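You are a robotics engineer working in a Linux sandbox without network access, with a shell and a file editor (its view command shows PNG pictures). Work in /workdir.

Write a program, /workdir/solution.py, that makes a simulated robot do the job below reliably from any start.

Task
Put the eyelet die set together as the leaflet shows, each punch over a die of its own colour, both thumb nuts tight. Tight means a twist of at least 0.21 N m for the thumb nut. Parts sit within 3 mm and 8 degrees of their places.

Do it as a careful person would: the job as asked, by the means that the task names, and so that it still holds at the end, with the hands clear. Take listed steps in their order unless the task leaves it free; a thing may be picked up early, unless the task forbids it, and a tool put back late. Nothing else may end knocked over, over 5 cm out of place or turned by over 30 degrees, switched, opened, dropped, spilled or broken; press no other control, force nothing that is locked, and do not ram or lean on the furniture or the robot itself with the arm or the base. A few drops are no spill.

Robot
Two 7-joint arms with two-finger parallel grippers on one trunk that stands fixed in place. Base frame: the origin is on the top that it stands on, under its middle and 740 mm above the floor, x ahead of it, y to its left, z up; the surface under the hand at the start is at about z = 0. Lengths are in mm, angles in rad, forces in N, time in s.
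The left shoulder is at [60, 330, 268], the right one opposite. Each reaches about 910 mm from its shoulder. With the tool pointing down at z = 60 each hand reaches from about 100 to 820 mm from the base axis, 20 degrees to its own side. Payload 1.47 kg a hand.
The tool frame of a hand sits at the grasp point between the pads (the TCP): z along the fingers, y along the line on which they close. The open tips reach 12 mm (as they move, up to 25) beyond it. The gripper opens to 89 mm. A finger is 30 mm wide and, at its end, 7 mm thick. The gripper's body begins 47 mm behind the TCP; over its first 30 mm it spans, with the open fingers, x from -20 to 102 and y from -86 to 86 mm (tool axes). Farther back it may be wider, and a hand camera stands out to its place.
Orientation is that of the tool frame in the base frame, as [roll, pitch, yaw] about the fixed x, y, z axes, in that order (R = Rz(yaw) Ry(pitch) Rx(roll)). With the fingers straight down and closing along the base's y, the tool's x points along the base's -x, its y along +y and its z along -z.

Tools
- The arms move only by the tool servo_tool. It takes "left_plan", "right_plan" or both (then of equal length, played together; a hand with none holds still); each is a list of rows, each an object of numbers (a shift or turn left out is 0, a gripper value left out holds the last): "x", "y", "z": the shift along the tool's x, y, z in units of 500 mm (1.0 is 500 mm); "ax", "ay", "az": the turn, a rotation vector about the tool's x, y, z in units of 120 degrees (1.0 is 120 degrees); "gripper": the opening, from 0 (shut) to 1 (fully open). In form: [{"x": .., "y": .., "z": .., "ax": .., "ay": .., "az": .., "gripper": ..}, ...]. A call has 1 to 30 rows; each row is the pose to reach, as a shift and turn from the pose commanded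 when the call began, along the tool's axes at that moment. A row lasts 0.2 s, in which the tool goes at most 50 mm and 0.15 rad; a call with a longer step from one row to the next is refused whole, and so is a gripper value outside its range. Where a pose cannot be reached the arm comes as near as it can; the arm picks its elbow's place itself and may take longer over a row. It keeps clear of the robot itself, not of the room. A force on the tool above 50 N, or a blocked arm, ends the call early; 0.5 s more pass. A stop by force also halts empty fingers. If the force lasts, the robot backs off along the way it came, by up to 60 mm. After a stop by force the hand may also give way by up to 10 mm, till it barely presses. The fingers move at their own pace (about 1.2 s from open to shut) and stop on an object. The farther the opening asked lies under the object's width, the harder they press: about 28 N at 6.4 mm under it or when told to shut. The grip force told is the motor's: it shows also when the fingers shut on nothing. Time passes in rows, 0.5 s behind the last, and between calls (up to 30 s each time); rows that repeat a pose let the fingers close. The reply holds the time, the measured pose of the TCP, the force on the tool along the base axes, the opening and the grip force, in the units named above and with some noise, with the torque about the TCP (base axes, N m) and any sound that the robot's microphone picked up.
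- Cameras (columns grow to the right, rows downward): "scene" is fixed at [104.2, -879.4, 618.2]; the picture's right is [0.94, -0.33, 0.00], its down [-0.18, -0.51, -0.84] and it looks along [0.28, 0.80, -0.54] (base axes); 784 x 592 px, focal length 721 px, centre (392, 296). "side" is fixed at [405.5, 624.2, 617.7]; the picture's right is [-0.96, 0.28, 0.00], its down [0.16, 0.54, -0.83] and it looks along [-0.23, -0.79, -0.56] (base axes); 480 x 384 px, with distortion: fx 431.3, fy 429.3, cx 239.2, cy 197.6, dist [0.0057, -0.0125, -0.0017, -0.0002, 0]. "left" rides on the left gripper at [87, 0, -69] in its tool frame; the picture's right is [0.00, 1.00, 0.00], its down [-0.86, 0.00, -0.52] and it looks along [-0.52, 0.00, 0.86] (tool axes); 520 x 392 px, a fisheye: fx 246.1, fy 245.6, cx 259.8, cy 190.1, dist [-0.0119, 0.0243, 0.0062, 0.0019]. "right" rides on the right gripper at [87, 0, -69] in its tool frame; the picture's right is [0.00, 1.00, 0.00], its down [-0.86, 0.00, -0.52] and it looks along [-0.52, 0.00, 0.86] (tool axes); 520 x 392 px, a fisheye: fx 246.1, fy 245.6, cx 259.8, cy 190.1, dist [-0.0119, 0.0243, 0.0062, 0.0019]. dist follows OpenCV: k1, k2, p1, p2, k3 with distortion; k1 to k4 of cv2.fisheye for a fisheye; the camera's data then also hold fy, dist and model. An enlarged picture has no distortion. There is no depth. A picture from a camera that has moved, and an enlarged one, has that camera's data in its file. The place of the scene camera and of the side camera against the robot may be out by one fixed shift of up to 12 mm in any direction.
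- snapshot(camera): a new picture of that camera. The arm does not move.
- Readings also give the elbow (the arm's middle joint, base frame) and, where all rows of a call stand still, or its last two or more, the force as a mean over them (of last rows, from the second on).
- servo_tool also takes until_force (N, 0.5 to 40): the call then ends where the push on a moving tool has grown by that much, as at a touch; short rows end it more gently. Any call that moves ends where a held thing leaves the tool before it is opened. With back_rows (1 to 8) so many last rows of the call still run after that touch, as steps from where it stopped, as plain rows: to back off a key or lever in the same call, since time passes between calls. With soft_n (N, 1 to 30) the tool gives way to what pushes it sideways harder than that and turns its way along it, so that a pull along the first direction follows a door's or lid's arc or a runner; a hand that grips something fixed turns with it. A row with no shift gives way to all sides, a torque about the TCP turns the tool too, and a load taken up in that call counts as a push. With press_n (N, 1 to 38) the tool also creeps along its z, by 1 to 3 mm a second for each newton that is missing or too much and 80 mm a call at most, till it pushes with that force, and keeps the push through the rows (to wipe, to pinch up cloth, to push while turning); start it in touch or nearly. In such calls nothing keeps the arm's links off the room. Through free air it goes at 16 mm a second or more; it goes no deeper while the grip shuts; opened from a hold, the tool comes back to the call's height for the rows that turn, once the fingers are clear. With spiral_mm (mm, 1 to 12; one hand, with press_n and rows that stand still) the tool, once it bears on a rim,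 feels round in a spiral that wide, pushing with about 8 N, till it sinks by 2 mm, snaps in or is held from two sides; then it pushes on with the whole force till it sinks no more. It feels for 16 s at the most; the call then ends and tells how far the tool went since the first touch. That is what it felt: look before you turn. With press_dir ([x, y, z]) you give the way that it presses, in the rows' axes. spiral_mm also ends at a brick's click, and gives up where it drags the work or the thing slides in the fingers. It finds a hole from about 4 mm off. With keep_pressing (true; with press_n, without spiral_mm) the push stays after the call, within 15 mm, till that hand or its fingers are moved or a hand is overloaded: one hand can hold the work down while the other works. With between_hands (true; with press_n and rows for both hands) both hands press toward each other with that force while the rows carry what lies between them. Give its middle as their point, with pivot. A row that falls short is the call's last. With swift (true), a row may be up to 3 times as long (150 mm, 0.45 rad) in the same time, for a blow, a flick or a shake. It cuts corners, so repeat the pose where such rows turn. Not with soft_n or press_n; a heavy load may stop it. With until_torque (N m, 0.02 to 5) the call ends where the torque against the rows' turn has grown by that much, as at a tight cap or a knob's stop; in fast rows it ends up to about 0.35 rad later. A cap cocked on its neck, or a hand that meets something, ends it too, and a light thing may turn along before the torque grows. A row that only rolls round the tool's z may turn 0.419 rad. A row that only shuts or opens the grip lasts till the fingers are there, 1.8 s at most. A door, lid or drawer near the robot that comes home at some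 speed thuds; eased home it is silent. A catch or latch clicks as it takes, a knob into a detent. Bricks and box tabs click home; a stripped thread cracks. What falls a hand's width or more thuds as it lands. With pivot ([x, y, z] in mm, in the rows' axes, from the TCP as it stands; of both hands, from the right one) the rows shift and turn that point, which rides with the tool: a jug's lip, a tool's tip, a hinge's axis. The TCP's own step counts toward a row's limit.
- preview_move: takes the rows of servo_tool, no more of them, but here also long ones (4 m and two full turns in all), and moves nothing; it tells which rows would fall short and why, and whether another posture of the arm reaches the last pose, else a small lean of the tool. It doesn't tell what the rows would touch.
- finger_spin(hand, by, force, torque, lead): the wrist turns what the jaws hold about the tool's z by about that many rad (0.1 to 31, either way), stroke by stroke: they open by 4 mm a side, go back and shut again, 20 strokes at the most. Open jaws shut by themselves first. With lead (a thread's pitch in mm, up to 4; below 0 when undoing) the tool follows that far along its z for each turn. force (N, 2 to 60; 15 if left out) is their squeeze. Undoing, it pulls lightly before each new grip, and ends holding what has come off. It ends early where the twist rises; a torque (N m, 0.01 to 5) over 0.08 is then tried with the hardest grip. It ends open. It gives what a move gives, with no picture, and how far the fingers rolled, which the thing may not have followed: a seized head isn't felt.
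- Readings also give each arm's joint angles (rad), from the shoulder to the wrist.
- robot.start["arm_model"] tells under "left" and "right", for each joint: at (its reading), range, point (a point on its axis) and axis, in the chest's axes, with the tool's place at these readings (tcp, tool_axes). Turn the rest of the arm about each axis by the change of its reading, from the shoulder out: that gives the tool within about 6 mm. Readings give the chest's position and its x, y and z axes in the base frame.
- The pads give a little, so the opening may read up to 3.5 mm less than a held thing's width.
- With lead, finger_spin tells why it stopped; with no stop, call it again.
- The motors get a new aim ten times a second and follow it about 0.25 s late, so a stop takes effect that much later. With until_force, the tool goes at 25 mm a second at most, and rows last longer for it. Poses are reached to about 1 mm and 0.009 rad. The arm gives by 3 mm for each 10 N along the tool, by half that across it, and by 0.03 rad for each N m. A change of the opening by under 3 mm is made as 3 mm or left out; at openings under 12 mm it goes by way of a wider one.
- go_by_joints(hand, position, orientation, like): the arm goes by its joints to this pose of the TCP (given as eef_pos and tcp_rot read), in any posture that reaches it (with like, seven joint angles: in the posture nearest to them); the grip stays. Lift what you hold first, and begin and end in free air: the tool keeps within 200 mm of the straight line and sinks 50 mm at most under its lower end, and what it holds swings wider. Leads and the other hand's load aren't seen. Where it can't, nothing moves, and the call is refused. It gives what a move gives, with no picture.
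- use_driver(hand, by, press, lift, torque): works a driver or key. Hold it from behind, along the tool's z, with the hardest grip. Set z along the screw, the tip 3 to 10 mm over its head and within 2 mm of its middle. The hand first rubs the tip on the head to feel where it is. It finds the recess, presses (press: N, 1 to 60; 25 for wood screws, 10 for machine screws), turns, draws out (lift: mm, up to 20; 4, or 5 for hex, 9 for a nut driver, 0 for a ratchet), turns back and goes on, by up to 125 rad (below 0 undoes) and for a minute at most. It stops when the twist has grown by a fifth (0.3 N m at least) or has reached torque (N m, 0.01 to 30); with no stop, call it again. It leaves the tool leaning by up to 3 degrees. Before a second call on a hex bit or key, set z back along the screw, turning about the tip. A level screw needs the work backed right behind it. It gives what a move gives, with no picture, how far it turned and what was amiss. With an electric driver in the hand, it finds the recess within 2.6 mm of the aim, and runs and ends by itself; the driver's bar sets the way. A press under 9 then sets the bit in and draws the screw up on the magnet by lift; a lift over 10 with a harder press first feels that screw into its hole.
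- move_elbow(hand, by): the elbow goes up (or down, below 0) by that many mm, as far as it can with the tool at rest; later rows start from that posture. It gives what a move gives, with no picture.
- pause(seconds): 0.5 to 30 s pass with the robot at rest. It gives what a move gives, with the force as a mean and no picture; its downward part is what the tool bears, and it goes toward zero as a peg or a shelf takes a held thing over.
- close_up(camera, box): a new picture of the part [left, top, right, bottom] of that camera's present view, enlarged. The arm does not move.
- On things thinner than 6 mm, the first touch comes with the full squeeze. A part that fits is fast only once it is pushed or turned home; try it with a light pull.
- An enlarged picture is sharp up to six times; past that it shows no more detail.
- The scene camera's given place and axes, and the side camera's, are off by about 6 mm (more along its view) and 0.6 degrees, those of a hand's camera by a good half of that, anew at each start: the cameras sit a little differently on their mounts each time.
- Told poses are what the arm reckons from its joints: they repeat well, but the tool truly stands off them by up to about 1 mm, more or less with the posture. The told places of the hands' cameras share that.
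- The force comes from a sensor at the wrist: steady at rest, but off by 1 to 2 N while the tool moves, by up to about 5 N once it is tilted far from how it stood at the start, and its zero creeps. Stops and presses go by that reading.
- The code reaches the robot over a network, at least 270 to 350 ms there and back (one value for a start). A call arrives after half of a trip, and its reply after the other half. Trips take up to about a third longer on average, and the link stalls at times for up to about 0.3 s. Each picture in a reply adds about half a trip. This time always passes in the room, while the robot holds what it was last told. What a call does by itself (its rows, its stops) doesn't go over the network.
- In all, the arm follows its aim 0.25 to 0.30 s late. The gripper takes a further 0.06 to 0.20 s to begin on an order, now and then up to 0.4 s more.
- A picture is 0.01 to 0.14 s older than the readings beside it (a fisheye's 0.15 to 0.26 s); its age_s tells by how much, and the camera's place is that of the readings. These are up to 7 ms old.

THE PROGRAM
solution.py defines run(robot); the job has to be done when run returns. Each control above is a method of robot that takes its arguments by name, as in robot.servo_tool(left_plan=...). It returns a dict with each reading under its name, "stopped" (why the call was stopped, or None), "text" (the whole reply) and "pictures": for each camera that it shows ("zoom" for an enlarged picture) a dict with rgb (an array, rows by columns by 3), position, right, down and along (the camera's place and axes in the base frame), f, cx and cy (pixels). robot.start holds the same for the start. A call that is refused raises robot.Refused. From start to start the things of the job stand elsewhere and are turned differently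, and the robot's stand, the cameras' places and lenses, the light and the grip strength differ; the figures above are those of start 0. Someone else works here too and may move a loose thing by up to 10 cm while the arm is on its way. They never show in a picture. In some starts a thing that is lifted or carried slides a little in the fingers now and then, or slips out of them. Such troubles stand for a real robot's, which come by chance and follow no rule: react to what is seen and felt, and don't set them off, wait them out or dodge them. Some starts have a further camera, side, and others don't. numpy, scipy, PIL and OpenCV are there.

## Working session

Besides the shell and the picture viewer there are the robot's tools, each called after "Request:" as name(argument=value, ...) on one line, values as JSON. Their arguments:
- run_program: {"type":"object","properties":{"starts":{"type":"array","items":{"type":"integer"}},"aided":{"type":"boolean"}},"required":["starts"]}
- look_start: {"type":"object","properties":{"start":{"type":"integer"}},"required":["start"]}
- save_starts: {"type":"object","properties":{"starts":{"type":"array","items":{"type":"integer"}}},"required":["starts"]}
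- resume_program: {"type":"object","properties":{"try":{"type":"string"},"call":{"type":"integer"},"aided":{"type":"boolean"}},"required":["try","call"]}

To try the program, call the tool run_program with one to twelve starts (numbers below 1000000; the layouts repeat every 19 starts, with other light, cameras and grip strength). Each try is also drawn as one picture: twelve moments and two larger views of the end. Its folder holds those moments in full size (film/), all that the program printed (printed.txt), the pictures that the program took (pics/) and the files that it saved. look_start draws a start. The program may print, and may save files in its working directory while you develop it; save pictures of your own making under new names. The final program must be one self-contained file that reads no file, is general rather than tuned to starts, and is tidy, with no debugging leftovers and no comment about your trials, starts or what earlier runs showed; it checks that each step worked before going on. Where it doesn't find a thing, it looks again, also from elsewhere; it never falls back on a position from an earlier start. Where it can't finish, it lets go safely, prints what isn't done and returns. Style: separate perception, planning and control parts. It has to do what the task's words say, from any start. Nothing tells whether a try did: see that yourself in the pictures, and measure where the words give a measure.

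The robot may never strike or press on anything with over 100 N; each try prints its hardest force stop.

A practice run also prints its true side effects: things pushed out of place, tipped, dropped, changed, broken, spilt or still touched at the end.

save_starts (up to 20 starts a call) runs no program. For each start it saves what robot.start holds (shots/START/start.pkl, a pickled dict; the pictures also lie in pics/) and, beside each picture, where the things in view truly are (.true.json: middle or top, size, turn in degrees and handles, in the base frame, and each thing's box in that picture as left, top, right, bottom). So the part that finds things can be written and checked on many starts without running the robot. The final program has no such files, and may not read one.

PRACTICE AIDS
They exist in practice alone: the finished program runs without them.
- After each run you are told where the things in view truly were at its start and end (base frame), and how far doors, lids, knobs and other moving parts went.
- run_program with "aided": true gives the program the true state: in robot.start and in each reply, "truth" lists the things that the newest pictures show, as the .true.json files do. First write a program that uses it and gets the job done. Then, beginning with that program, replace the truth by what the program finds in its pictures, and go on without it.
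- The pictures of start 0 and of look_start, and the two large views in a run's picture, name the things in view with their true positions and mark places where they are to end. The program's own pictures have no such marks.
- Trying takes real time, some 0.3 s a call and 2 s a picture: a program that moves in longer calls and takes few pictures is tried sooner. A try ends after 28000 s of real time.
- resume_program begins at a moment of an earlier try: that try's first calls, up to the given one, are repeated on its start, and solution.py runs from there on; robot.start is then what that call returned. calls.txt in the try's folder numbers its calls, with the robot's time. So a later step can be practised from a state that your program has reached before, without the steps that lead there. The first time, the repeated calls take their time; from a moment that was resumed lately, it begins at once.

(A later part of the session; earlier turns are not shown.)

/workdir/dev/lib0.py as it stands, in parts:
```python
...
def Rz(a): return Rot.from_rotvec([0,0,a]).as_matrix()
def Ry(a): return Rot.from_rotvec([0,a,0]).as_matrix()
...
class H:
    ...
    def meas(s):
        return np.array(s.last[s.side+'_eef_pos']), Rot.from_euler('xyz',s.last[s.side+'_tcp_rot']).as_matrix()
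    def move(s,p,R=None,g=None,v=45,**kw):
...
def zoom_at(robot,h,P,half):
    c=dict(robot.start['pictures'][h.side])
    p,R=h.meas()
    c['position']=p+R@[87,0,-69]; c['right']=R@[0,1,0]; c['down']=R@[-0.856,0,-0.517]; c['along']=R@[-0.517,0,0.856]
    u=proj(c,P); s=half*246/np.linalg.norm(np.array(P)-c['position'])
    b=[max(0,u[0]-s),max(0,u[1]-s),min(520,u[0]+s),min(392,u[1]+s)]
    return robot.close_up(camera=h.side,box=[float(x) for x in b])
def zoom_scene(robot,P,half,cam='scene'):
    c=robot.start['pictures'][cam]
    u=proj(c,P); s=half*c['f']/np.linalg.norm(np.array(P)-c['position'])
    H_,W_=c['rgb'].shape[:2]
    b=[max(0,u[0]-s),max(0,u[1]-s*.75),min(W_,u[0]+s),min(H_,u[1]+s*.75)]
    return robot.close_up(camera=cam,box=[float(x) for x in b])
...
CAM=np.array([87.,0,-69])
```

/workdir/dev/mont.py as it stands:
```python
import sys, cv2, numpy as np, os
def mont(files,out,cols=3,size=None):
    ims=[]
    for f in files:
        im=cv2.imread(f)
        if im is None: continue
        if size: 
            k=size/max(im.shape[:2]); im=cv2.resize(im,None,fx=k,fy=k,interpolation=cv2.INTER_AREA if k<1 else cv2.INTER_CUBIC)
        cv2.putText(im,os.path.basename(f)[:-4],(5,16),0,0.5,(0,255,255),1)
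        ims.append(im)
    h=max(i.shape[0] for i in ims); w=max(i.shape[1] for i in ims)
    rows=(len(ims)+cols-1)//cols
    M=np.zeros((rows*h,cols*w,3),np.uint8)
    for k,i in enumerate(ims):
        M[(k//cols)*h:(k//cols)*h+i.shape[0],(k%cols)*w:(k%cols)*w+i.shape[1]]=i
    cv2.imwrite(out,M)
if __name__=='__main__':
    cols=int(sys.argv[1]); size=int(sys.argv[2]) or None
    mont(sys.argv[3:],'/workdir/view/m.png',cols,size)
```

View /workdir/view/m.png

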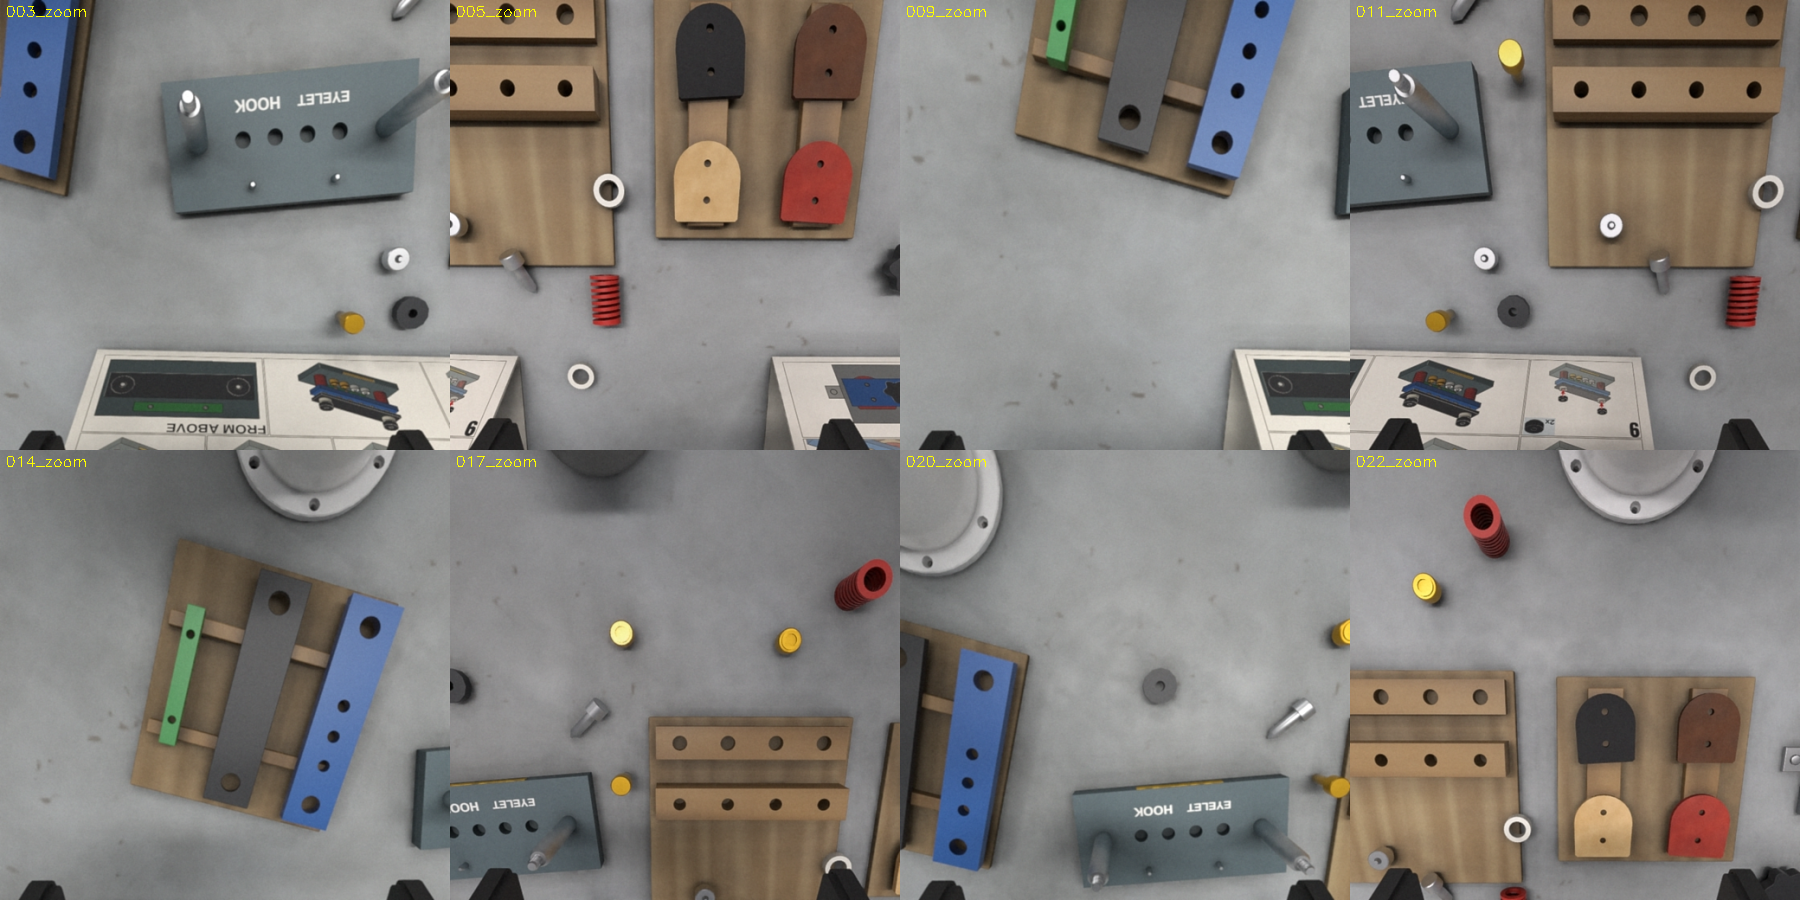

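```bash
cd /workdir; cat > /tmp/a.py <<'EOF'
import pickle, numpy as np
np.set_printoptions(suppress=True,precision=3,linewidth=200)
for s in range(19):
    st=pickle.load(open(f'shots/{s}/start.pkl','rb'))
    print(s, st['right_joint angles'], st['right_elbow'], st['right_tcp_rot'],'|', st['left_joint angles'], st['left_elbow'], st['left_tcp_rot'], st['pictures']['right']['f'], st['pictures']['right']['rgb'].shape, st['pictures']['right'].get('model'))
EOF
python3 /tmp/a.py
```

```text
0 [0.972, -0.363, -0.311, 2.093, -0.11, 1.398, -2.443] [41.0, -387.2, 560.0] [-3.141, 0.0, -3.14] | [0.922, -0.421, -0.288, 2.1, -0.119, 1.452, -2.464] [27.0, 398.0, 556.0] [3.138, -0.002, -3.136] 246.1 (392, 520, 3) fisheye
1 [1.243, -0.843, -0.712, 2.267, -0.511, 1.578, -2.424] [31.1, -522.9, 493.0] [-3.14, 0.0, -3.141] | [0.632, -0.195, 0.051, 1.955, 0.009, 1.379, -2.461] [53.9, 331.0, 566.2] [3.141, 0.002, -3.142] 246.1 (392, 520, 3) fisheye
2 [1.288, -0.759, -0.766, 2.274, -0.501, 1.48, -2.412] [47.0, -507.0, 506.8] [-3.14, 0.0, 3.141] | [0.6, -0.218, 0.065, 2.004, 0.014, 1.356, -2.482] [48.0, 334.0, 565.0] [3.141, 0.0, -3.141] 246.1 (392, 520, 3) fisheye
3 [-1.208, -0.412, 0.648, 2.231, 0.257, 1.257, 2.459] [62.1, -245.0, 553.0] [-3.141, 0.0, 3.142] | [0.442, 0.176, 0.295, 1.595, -0.051, 1.377, -2.4] [144.9, 273.1, 547.9] [3.142, 0.0, -3.14] 246.1 (392, 520, 3) fisheye
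4 [0.663, -0.206, 0.014, 1.95, 0.002, 1.398, -2.466] [53.0, -335.0, 565.9] [-3.141, 0.0, 3.142] | [1.115, -0.745, -0.658, 2.279, -0.429, 1.499, -2.51] [15.0, 495.1, 512.0] [3.141, 0.002, -3.14] 246.1 (392, 520, 3) fisheye
5 [1.278, -0.822, -0.681, 2.131, -0.48, 1.689, -2.435] [38.1, -518.8, 496.8] [3.138, 0.0, -3.138] | [0.888, -0.346, -0.241, 2.117, -0.084, 1.361, -2.464] [37.1, 378.0, 560.9] [3.141, 0.0, 3.141] 246.1 (392, 520, 3) fisheye
6 [1.337, -0.679, -0.791, 2.217, -0.464, 1.449, -2.416] [61.0, -489.9, 518.9] [3.137, 0.002, -3.14] | [0.988, -0.374, -0.325, 2.068, -0.119, 1.429, -2.442] [41.0, 390.0, 559.1] [-3.142, 0.0, 3.142] 246.1 (392, 520, 3) fisheye
7 [1.073, -0.579, -0.429, 2.206, -0.232, 1.475, -2.412] [22.0, -446.0, 539.0] [3.141, 0.002, -3.14] | [1.058, -0.36, -0.374, 2.033, -0.129, 1.447, -2.419] [49.1, 388.9, 559.0] [-3.141, 0.0, -3.141] 246.1 (392, 520, 3) fisheye
8 [1.14, -0.494, -0.442, 2.0, -0.204, 1.595, -2.402] [40.0, -428.1, 548.0] [-3.142, 0.0, -3.142] | [0.899, -0.365, -0.257, 2.115, -0.093, 1.379, -2.464] [35.1, 383.0, 559.9] [-3.142, 0.0, -3.14] 246.1 (392, 520, 3) fisheye
9 [1.216, -0.867, -0.681, 2.246, -0.503, 1.628, -2.438] [22.9, -526.0, 489.0] [-3.14, 0.002, 3.141] | [0.651, -0.304, 0.155, 1.92, 0.045, 1.522, -2.346] [25.0, 347.1, 562.8] [3.141, 0.002, -3.142] 246.1 (392, 520, 3) fisheye
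10 [-1.019, -0.501, 0.752, 2.136, 0.34, 1.396, 2.749] [35.0, -220.0, 543.0] [3.142, 0.0, 3.14] | [0.696, -0.229, -0.028, 2.021, -0.007, 1.351, -2.471] [48.9, 341.1, 565.0] [3.141, 0.0, -3.141] 246.1 (392, 520, 3) fisheye
11 [0.494, 0.119, 0.185, 1.583, -0.023, 1.442, -2.457] [131.0, -280.8, 553.1] [3.141, -0.002, 3.138] | [0.632, -0.63, -0.335, 2.162, -0.195, 1.581, -2.786] [-37.0, 422.0, 533.9] [-3.142, 0.0, -3.141] 246.1 (392, 520, 3) fisheye
12 [1.515, -0.384, -0.918, 2.058, -0.312, 1.335, -2.433] [97.0, -412.1, 552.0] [3.142, 0.002, 3.142] | [1.079, -0.531, -0.422, 2.157, -0.209, 1.477, -2.416] [27.9, 434.0, 544.9] [-3.141, -0.002, -3.142] 246.1 (392, 520, 3) fisheye
13 [0.984, -0.337, -0.312, 2.059, -0.103, 1.405, -2.438] [46.2, -379.9, 560.9] [3.142, 0.0, 3.141] | [1.1, -0.724, -0.426, 2.131, -0.279, 1.682, -2.402] [6.9, 481.1, 519.1] [-3.139, 0.002, -3.141] 246.1 (392, 520, 3) fisheye
14 [1.319, -0.712, -0.728, 2.112, -0.449, 1.597, -2.429] [54.1, -495.0, 516.0] [3.14, 0.0, -3.14] | [0.873, -0.316, -0.222, 2.15, -0.072, 1.302, -2.459] [42.1, 369.8, 561.9] [3.14, -0.002, -3.14] 246.1 (392, 520, 3) fisheye
15 [-1.098, -0.429, 0.852, 2.079, 0.326, 1.367, 2.78] [54.0, -231.0, 549.1] [3.141, 0.0, -3.141] | [0.812, -0.22, -0.133, 1.822, -0.028, 1.538, -2.457] [56.2, 344.0, 565.1] [3.142, 0.0, 3.141] 246.1 (392, 520, 3) fisheye
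16 [1.264, -0.805, -0.705, 2.203, -0.487, 1.606, -2.431] [36.9, -514.9, 500.0] [3.141, 0.0, -3.14] | [0.572, -0.197, 0.086, 1.792, 0.017, 1.546, -2.485] [51.9, 330.0, 566.1] [-3.141, 0.0, -3.14] 246.1 (392, 520, 3) fisheye
17 [1.286, -0.574, -0.981, 2.255, -0.492, 1.271, -2.595] [64.0, -471.0, 530.0] [3.141, 0.0, -3.142] | [0.454, -0.087, 0.068, 1.988, 0.005, 1.241, -2.621] [82.0, 315.1, 564.1] [-3.142, 0.0, 3.141] 246.1 (392, 520, 3) fisheye
18 [1.452, -0.356, -0.88, 2.08, -0.283, 1.306, -2.461] [91.9, -405.0, 554.0] [-3.14, 0.0, -3.14] | [1.077, -0.524, -0.422, 2.168, -0.208, 1.459, -2.414] [29.1, 433.0, 545.9] [-3.14, 0.002, -3.141] 246.1 (392, 520, 3) fisheye
```

```bash
cd /workdir; cat > dev/kin0.py <<'EOF'
def rodr(a,t):
    K=np.array([[0,-a[2],a[1]],[a[2],0,-a[0]],[-a[1],a[0],0]])
    return np.eye(3)+np.sin(t)*K+(1-np.cos(t))*K@K
class Kin:
    def __init__(s,start,side):
        m=start['arm_model'][side]
        C=np.array(start['chest axes']).T; c=np.array(start['chest position'])
        s.at=np.array(m['at']); s.lim=np.array(m['range'])
        s.pt=np.array(m['point'])@C.T+c; s.ax=np.array(m['axis'])@C.T; s.ax/=np.linalg.norm(s.ax,axis=1)[:,None]
        s.tcp=C@np.array(m['tcp'])+c; s.R=C@np.array(m['tool_axes']).T
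    def fk(s,q):
        R=np.eye(3); t=np.zeros(3); P=[];A=[]
        for i in range(7):
            P.append(R@s.pt[i]+t); A.append(R@s.ax[i])
            Q=rodr(s.ax[i],q[i]-s.at[i]); t=t+R@(s.pt[i]-Q@s.pt[i]); R=R@Q
        return R@s.tcp+t,R@s.R,np.array(P),np.array(A)
    def ik(s,p,R,q0,fix3=True):
        q=np.array(q0,float)
        for it in range(100):
            pp,RR,P,A=s.fk(q)
            e=np.r_[(p-pp)/300,Rot.from_matrix(R@RR.T).as_rotvec()]
            if np.linalg.norm(e)<1e-4: break
            J=np.vstack([np.cross(A,pp-P).T/300,A.T]); J[:,2]=0
            dq=J.T@np.linalg.solve(J@J.T+1e-3*np.eye(6),e)
            q+=dq*min(1,0.4/np.abs(dq).max())
        q[6]=(q[6]+np.pi)%(2*np.pi)-np.pi
        return q,np.linalg.norm(e)
    def solve(s,p,R):
        d=p-R[:,2]*247-s.pt[0]
        a=np.arctan2(d[1],d[0])*np.sign(s.ax[0][2])
        best=None
        for q7 in (0,2,-2):
            q,e=s.ik(p,R,[a,-0.2,0,2.0,0,1.3,q7])
            if e<1e-3 and np.all(q>s.lim[:,0]) and np.all(q<s.lim[:,1]): return q
        return None
def goj(robot,h,p,R):
    k=Kin(robot.start,h.side); q=k.solve(np.array(p,float),R)
    kw={} if q is None else dict(like=[float(x) for x in q])
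    h.last=robot.go_by_joints(hand=h.side,position=[float(x) for x in p],orientation=[float(x) for x in Rot.from_matrix(R).as_euler('xyz')],**kw)
    h.p,h.R=np.array(p,float),R
    print('goj t',h.last['t'],h.last['stopped'],None if q is None else q.round(2),h.last[h.side+'_joint angles'],(h.meas()[0]-h.p).round(1))
    return h.last
EOF
cat > /tmp/a.py <<'EOF'
import sys; sys.path.insert(0,'dev')
exec(open('dev/lib0.py').read()); exec(open('dev/kin0.py').read())
np.set_printoptions(suppress=True,precision=2,linewidth=200)
d=pickle.load(open('runs/005_start7/log.pkl','rb'))
for side in ('left','right'):
    k=Kin(d['start'],side)
    p,R,P,A=k.fk(np.zeros(7)); print(side,p,R,P,A,sep='\n')
    for l in d['log'][::2]:
        r=l['read']; p,R,P,A=k.fk(r[side+'_joint angles'])
        print(p-r[side+'_eef_pos'],P[3]-r[side+'_elbow'],k.solve(p,R))
EOF
python3 /tmp/a.py
```

```text
left
[ -41.    330.06 1150.5 ]
[[-1. -0. -0.]
 [ 0. -1. -0.]
 [-0. -0.  1.]]
[[  60.    330.1   268.1 ]
 [  60.    330.1   268.1 ]
 [  60.05  330.07  561.16]
 [ 112.48  330.11  561.17]
 [  34.98  330.06  903.68]
 [  34.98  330.06  903.68]
 [ -41.01  330.08 1000.7 ]]
[[ 0.  0. -1.]
 [ 0.  1.  0.]
 [ 0.  0. -1.]
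 [-0.  1.  0.]
 [ 0.  0. -1.]
 [ 0.  1.  0.]
 [ 0.  0. -1.]]
[0.05 0.5  0.57] [0.04 0.34 0.53] [ 0.1   0.09  0.    1.75  0.02  1.56 -3.04]
[0.05 0.5  0.57] [0.04 0.34 0.53] [ 0.1   0.09  0.    1.75  0.02  1.56 -3.04]
[ 0.24  0.66 -0.43] [0.23 0.06 0.08] [ 0.5   0.33  0.    1.45  0.12  1.6  -2.66]
[ 0.24  0.66 -0.43] [0.23 0.06 0.08] [ 0.5   0.33  0.    1.45  0.12  1.6  -2.66]
[0.11 0.24 0.02] [-0.1  -0.09  0.34] [ 0.76 -0.27  0.    2.15  0.18  1.46 -2.42]
[0.11 0.24 0.02] [-0.1  -0.09  0.34] [ 0.76 -0.27  0.    2.15  0.18  1.46 -2.42]
[0.07 0.35 0.12] [-0.14  0.1  -0.23] [ 0.15 -0.49  0.    2.32  0.04  1.57 -3.  ]
[0.07 0.35 0.12] [-0.14  0.1  -0.23] [ 0.15 -0.49  0.    2.32  0.04  1.57 -3.  ]
right
[ -40.89 -329.9  1150.47]
[[-1. -0.  0.]
 [ 0. -1.  0.]
 [ 0.  0.  1.]]
[[  60.   -329.9   268.1 ]
 [  60.   -329.9   268.1 ]
 [  60.03 -329.92  561.11]
 [ 112.53 -329.9   561.17]
 [  35.1  -329.89  903.74]
 [  35.1  -329.89  903.74]
 [ -40.87 -329.92 1000.67]]
[[ 0.  0.  1.]
 [-0.  1.  0.]
 [ 0.  0.  1.]
 [ 0.  1. -0.]
 [ 0.  0.  1.]
 [ 0.  1. -0.]
 [ 0.  0.  1.]]
[0.2  0.01 0.31] [ 0.19  0.42 -0.02] [ 0.31  0.17  0.    1.65  0.08  1.57 -2.84]
[0.2  0.01 0.31] [ 0.19  0.42 -0.02] [ 0.31  0.17  0.    1.65  0.08  1.57 -2.84]
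[-0.14 -0.22 -0.33] [ 0.03  0.36 -0.09] [-0.14  0.1   0.    1.74 -0.03  1.57  3.  ]
[-0.14 -0.22 -0.33] [ 0.03  0.36 -0.09] [-0.14  0.1   0.    1.74 -0.03  1.57  3.  ]
[-0.05 -0.14  0.16] [-0.48 -0.21  0.45] [-0.21 -0.48  0.    2.31 -0.06  1.56  2.94]
[-0.05 -0.14  0.16] [-0.48 -0.21  0.45] [-0.21 -0.48  0.    2.31 -0.06  1.56  2.94]
[ 0.2  -0.12  0.73] [ 0.25 -0.24  0.32] [ 0.5  -0.5   0.    2.33  0.12  1.54 -2.66]
[ 0.2  -0.12  0.73] [ 0.25 -0.24  0.32] [ 0.5  -0.5   0.    2.33  0.12  1.54 -2.66]
```

```bash
cd /workdir; cat >> dev/kin0.py <<'EOF'
VIEW=np.array([-0.517,0,0.856])
def look_pose(P,dist,yaw,tilt=0.,off=0.):
    """tool pose whose camera sees P at dist; yaw = heading of tool x; off = degrees above the picture centre"""
    R=Rz(yaw)@np.diag([1.,-1,-1])@Ry(np.radians(tilt))
    v=Ry(np.radians(off))@VIEW
    return np.array(P,float)-R@(v*dist+CAM),R
EOF
cat dev/lib0.py dev/kin0.py > solution.py; cat >> solution.py <<'EOF'
def run(robot):
    h,L=H(robot,'right'),H(robot,'left')
    log=[]
    def keep(h,r,tag):
        pic=list(r['pictures'].values())[0]
        log.append(dict(tag=tag,side=h.side,read={k:v for k,v in h.last.items() if k not in('pictures','text','truth','arm_model')},pic=pic))
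    goj(robot,L,[300,520,300],Rz(0.7)@np.diag([1.,-1,-1]))
    S=np.array([321,-100,20.])
    for yaw,dist,tilt,off in [(170,330,0,10),(110,310,0,10),(40,310,0,10),(-30,310,0,10),(-100,310,0,10),(-100,400,15,10),(0,300,25,10),(170,400,-10,0)]:
        p,R=look_pose(S,dist,np.radians(yaw),tilt,off); print(p.round())
        goj(robot,h,p,R); h.move(p,R)
        keep(h,zoom_at(robot,h,S,45),'holes')
        keep(h,zoom_at(robot,h,S+[0,0,30],115),'shoe')
    # fingers
    for g in (1,0.5,0.0):
        h.move(h.p,g=g); h.move(h.p,g=g)
        keep(h,robot.close_up(camera='right',box=[140,200,380,350] if g==1 else [190,200,330,320]),'fingers')
    h.move(h.p,g=1)
    for name,P,half,yaw in [('edie',[500,9,13],22,180),('hdie',[450,-13,11],22,180),('spring',[447,-61,22],32,170),('collar',[167,-161,5],22,0),('hpunch',[419,55,31],30,180)]:
        for tilt in (-25,20):
            p,R=look_pose(P,300 if tilt<0 else 290,np.radians(yaw),tilt,15); print(name,p.round())
            try: goj(robot,h,p,R)
            except robot.Refused as e: print(e); continue
            h.move(p,R)
            keep(h,zoom_at(robot,h,P,half),name)
    for P,half in [([0,0,50],150),([30,0,50],80)]:
        keep(h,zoom_scene(robot,P,half),'mast')
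    for yaw,tilt in [(0,-20),(-60,-20)]:
        p,R=look_pose([20,0,40],380,np.radians(yaw),tilt,10); print(p.round())
        try: goj(robot,h,p,R)
        except robot.Refused as e: print(e); continue
        keep(h,zoom_at(robot,h,[20,0,70],130),'mast')
    pickle.dump(dict(log=log,start=robot.start),open('log.pkl','wb'))
EOF
```

```text
(no output)
```

Request:
run_program(starts=[4])

```text
start 4: the program ran to its end; ended at 110 s after 79 calls; force stops 0; side effects: none; picture: runs/006_start4/film.png
truly, at the start (base frame, mm): die shoe middle [321.0, -100.0, 60.0], turned -90.0 degrees; eyelet die middle [500.0, 9.0, 13.0], turned -159.0 degrees; eyelet punch middle [192.0, 255.0, 7.0], turned 28.0 degrees; eyelet die middle [189.0, 86.0, 13.0], turned -23.0 degrees; eyelet punch middle [257.0, 23.0, 12.0], turned 21.0 degrees; hook die middle [231.0, -90.0, 11.0], turned 38.0 degrees; hook punch middle [419.0, 55.0, 31.0], turned 118.0 degrees; hook die middle [450.0, -13.0, 11.0], turned 29.0 degrees; hook punch middle [67.0, 71.0, 22.0], turned -141.0 degrees; die spring middle [447.0, -61.0, 22.0], turned -125.0 degrees; nylon collar middle [167.0, -161.0, 5.0], turned 18.0 degrees; die spring middle [138.0, 53.0, 22.0], turned 97.0 degrees; nylon collar middle [509.0, 234.0, 5.0], turned 122.0 degrees; punch holder middle [268.0, -301.0, 28.0], turned 171.0 degrees; striker plate middle [256.0, -374.0, 25.0], turned 171.0 degrees; edge fence middle [246.0, -436.0, 29.0], turned 171.0 degrees
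truly, at the end (base frame, mm): die shoe middle [321.0, -100.0, 60.0], turned -90.0 degrees; eyelet die middle [500.0, 9.0, 13.0], turned -159.0 degrees; eyelet punch middle [192.0, 255.0, 7.0], turned 28.0 degrees; eyelet die middle [189.0, 86.0, 13.0], turned -23.0 degrees; eyelet punch middle [257.0, 23.0, 12.0], turned 21.0 degrees; hook die middle [231.0, -90.0, 11.0], turned 38.0 degrees; hook punch middle [419.0, 55.0, 31.0], turned 118.0 degrees; hook die middle [450.0, -13.0, 11.0], turned 29.0 degrees; hook punch middle [67.0, 71.0, 22.0], turned -141.0 degrees; die spring middle [447.0, -61.0, 22.0], turned -125.0 degrees; nylon collar middle [167.0, -161.0, 5.0], turned 18.0 degrees; die spring middle [138.0, 53.0, 22.0], turned 97.0 degrees; nylon collar middle [509.0, 234.0, 5.0], turned 122.0 degrees; punch holder middle [268.0, -301.0, 28.0], turned 171.0 degrees; striker plate middle [256.0, -374.0, 25.0], turned 171.0 degrees; edge fence middle [246.0, -436.0, 29.0], turned 171.0 degrees
    2.39  0.    1.14  1.18] [0.618, -0.393, 0.033, 2.393, 0.016, 1.141, 1.164] [ 0.1 -0.5  0.1]
[ 317. -124.  240.]
goj t 23.8 None [ 0.67 -0.49  0.    2.47  0.    1.16  2.42] [0.656, -0.494, 0.019, 2.468, 0.005, 1.168, 2.416] [-0.3 -0.3  0.3]
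[325. -77. 329.]
goj t 27.7 None [ 0.85 -0.19  0.    1.94 -0.13  1.62  2.61] [0.848, -0.195, 0.007, 1.937, -0.136, 1.623, 2.608] [ 0.   0.6 -0.4]
[ 251. -100.  220.]
goj t 32.3 None [ 1.13 -0.79  0.    2.8  -0.47  0.99  1.37] [1.166, -0.787, -0.028, 2.793, -0.497, 1.005, 1.388] [ 0.   0.2 -0.2]
[158. -71. 268.]
goj t 38.9 None [ 1.35 -0.72  0.    2.55 -0.18  1.31 -1.57] [1.339, -0.728, 0.01, 2.55, -0.175, 1.312, -1.576] [-0.2 -0.3  0.2]
edie [411.   9. 213.]
goj t 54.9 None [ 0.87 -0.09  0.    2.29 -0.51  0.72 -1.91] [0.848, -0.089, 0.026, 2.286, -0.506, 0.724, -1.918] [ 0.  -0.  -0.3]
edie [578.   9. 208.]
goj t 59.7 None [ 0.51  1.04  0.    0.5   0.18  1.91 -2.6 ] [0.473, 1.009, 0.113, 0.553, 0.087, 1.878, -2.578] [-0.4 -0.1 -1.4]
hdie [361. -13. 211.]
goj t 64.6 None [ 0.94 -0.25  0.    2.45 -0.53  0.75 -1.84] [0.911, -0.25, 0.03, 2.45, -0.515, 0.742, -1.852] [-1.1 -0.1 -0.1]
hdie [528. -13. 206.]
goj t 68.8 None [ 0.52  0.62  0.    1.22  0.17  1.61 -2.64] [0.475, 0.618, 0.07, 1.222, 0.138, 1.6, -2.62] [ 0.2 -0.2  0.2]
spring [359. -45. 222.]
goj t 72.9 None [ 0.93 -0.32  0.    2.46 -0.52  0.86 -1.72] [0.93, -0.314, -0.002, 2.463, -0.527, 0.862, -1.717] [-0.3 -0.2 -0.2]
spring [524. -74. 217.]
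goj t 76.8 None [ 0.42  0.45  0.    1.45  0.19  1.53 -2.59] [0.405, 0.452, 0.014, 1.45, 0.187, 1.532, -2.581] [-0.   0.1  0.1]
collar [ 256. -161.  205.]
goj t 83.0 None [ 0.52 -0.39  0.    2.47  0.21  1.44  0.45] [0.501, -0.391, 0.017, 2.477, 0.216, 1.442, 0.45] [-0.4 -0.2 -0.5]
collar [  89. -161.  200.]
goj t 87.3 None [ 1.87 -1.17  0.    2.93 -0.33  1.49  1.92] [1.799, -1.175, 0.058, 2.939, -0.286, 1.468, 1.861] [ 0.4 -0.1  0.4]
hpunch [330.  55. 231.]
goj t 94.1 None [ 1.11 -0.13  0.    2.26 -0.51  0.88 -1.73] [1.164, -0.127, -0.054, 2.253, -0.525, 0.883, -1.719] [ 0.5 -0.3  0.1]
hpunch [497.  55. 226.]
goj t 98.2 None [ 0.63  0.67  0.    1.08  0.21  1.67 -2.52] [0.609, 0.677, 0.047, 1.072, 0.176, 1.674, -2.498] [-0.2  0.2  0.7]
[165.   0. 291.]
goj t 105.9 None [ 1.06 -0.33  0.    2.19  0.3   1.46  0.99] [1.063, -0.33, -0.005, 2.194, 0.304, 1.459, 0.995] [-0.3 -0.4  0.2]
[  92. -125.  291.]
goj t 108.8 None [ 1.07 -1.24  0.    2.76  0.3   1.45  2.11] [1.122, -1.246, -0.026, 2.759, 0.269, 1.436, 2.152] [-0.7 -0.3 -0.6]
```

```bash
cd /workdir; d=$(ls -d runs/*_start4 | tail -1); cat $d/printed.txt; python3 dev/mont.py 4 450 $(ls $d/pics/0*_zoom.png | head -19 | tail -8) ; cp view/m.png view/m1.png;  python3 dev/mont.py 4 450 $(ls $d/pics/0*_zoom.png | tail -n +20)
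```

```text
goj t 3.8 None [-0.67 -0.59  0.    2.37 -0.    1.37  0.03] [-0.646, -0.597, -0.019, 2.37, -0.01, 1.368, 0.044] [-0.1  0.1  0.2]
[290. -94. 259.]
goj t 5.5 None [ 0.8  -0.5   0.    2.42  0.    1.22 -2.17] [0.799, -0.503, 0.0, 2.423, -0.002, 1.223, -2.166] [-0.  -0.4 -0.2]
[313. -77. 240.]
goj t 9.9 None [ 0.79 -0.39  0.    2.39  0.    1.14 -1.13] [0.777, -0.391, 0.009, 2.391, 0.003, 1.136, -1.134] [-0.2  0.1  0.1]
[340. -84. 240.]
goj t 14.5 None [ 0.72 -0.33  0.    2.34  0.    1.13  0.02] [0.691, -0.333, 0.028, 2.34, 0.009, 1.134, 0.014] [ 0.2 -0.2  0.1]
[ 342. -112.  240.]
goj t 19.1 None [ 0.66 -0.39  0.    2.39  0.    1.14  1.18] [0.618, -0.393, 0.033, 2.393, 0.016, 1.141, 1.164] [ 0.1 -0.5  0.1]
[ 317. -124.  240.]
goj t 23.8 None [ 0.67 -0.49  0.    2.47  0.    1.16  2.42] [0.656, -0.494, 0.019, 2.468, 0.005, 1.168, 2.416] [-0.3 -0.3  0.3]
[325. -77. 329.]
goj t 27.7 None [ 0.85 -0.19  0.    1.94 -0.13  1.62  2.61] [0.848, -0.195, 0.007, 1.937, -0.136, 1.623, 2.608] [ 0.   0.6 -0.4]
[ 251. -100.  220.]
goj t 32.3 None [ 1.13 -0.79  0.    2.8  -0.47  0.99  1.37] [1.166, -0.787, -0.028, 2.793, -0.497, 1.005, 1.388] [ 0.   0.2 -0.2]
[158. -71. 268.]
goj t 38.9 None [ 1.35 -0.72  0.    2.55 -0.18  1.31 -1.57] [1.339, -0.728, 0.01, 2.55, -0.175, 1.312, -1.576] [-0.2 -0.3  0.2]
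edie [411.   9. 213.]
goj t 54.9 None [ 0.87 -0.09  0.    2.29 -0.51  0.72 -1.91] [0.848, -0.089, 0.026, 2.286, -0.506, 0.724, -1.918] [ 0.  -0.  -0.3]
edie [578.   9. 208.]
goj t 59.7 None [ 0.51  1.04  0.    0.5   0.18  1.91 -2.6 ] [0.473, 1.009, 0.113, 0.553, 0.087, 1.878, -2.578] [-0.4 -0.1 -1.4]
hdie [361. -13. 211.]
goj t 64.6 None [ 0.94 -0.25  0.    2.45 -0.53  0.75 -1.84] [0.911, -0.25, 0.03, 2.45, -0.515, 0.742, -1.852] [-1.1 -0.1 -0.1]
hdie [528. -13. 206.]
goj t 68.8 None [ 0.52  0.62  0.    1.22  0.17  1.61 -2.64] [0.475, 0.618, 0.07, 1.222, 0.138, 1.6, -2.62] [ 0.2 -0.2  0.2]
spring [359. -45. 222.]
goj t 72.9 None [ 0.93 -0.32  0.    2.46 -0.52  0.86 -1.72] [0.93, -0.314, -0.002, 2.463, -0.527, 0.862, -1.717] [-0.3 -0.2 -0.2]
spring [524. -74. 217.]
goj t 76.8 None [ 0.42  0.45  0.    1.45  0.19  1.53 -2.59] [0.405, 0.452, 0.014, 1.45, 0.187, 1.532, -2.581] [-0.   0.1  0.1]
collar [ 256. -161.  205.]
goj t 83.0 None [ 0.52 -0.39  0.    2.47  0.21  1.44  0.45] [0.501, -0.391, 0.017, 2.477, 0.216, 1.442, 0.45] [-0.4 -0.2 -0.5]
collar [  89. -161.  200.]
goj t 87.3 None [ 1.87 -1.17  0.    2.93 -0.33  1.49  1.92] [1.799, -1.175, 0.058, 2.939, -0.286, 1.468, 1.861] [ 0.4 -0.1  0.4]
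hpunch [330.  55. 231.]
goj t 94.1 None [ 1.11 -0.13  0.    2.26 -0.51  0.88 -1.73] [1.164, -0.127, -0.054, 2.253, -0.525, 0.883, -1.719] [ 0.5 -0.3  0.1]
hpunch [497.  55. 226.]
goj t 98.2 None [ 0.63  0.67  0.    1.08  0.21  1.67 -2.52] [0.609, 0.677, 0.047, 1.072, 0.176, 1.674, -2.498] [-0.2  0.2  0.7]
[165.   0. 291.]
goj t 105.9 None [ 1.06 -0.33  0.    2.19  0.3   1.46  0.99] [1.063, -0.33, -0.005, 2.194, 0.304, 1.459, 0.995] [-0.3 -0.4  0.2]
[  92. -125.  291.]
goj t 108.8 None [ 1.07 -1.24  0.    2.76  0.3   1.45  2.11] [1.122, -1.246, -0.026, 2.759, 0.269, 1.436, 2.152] [-0.7 -0.3 -0.6]
```

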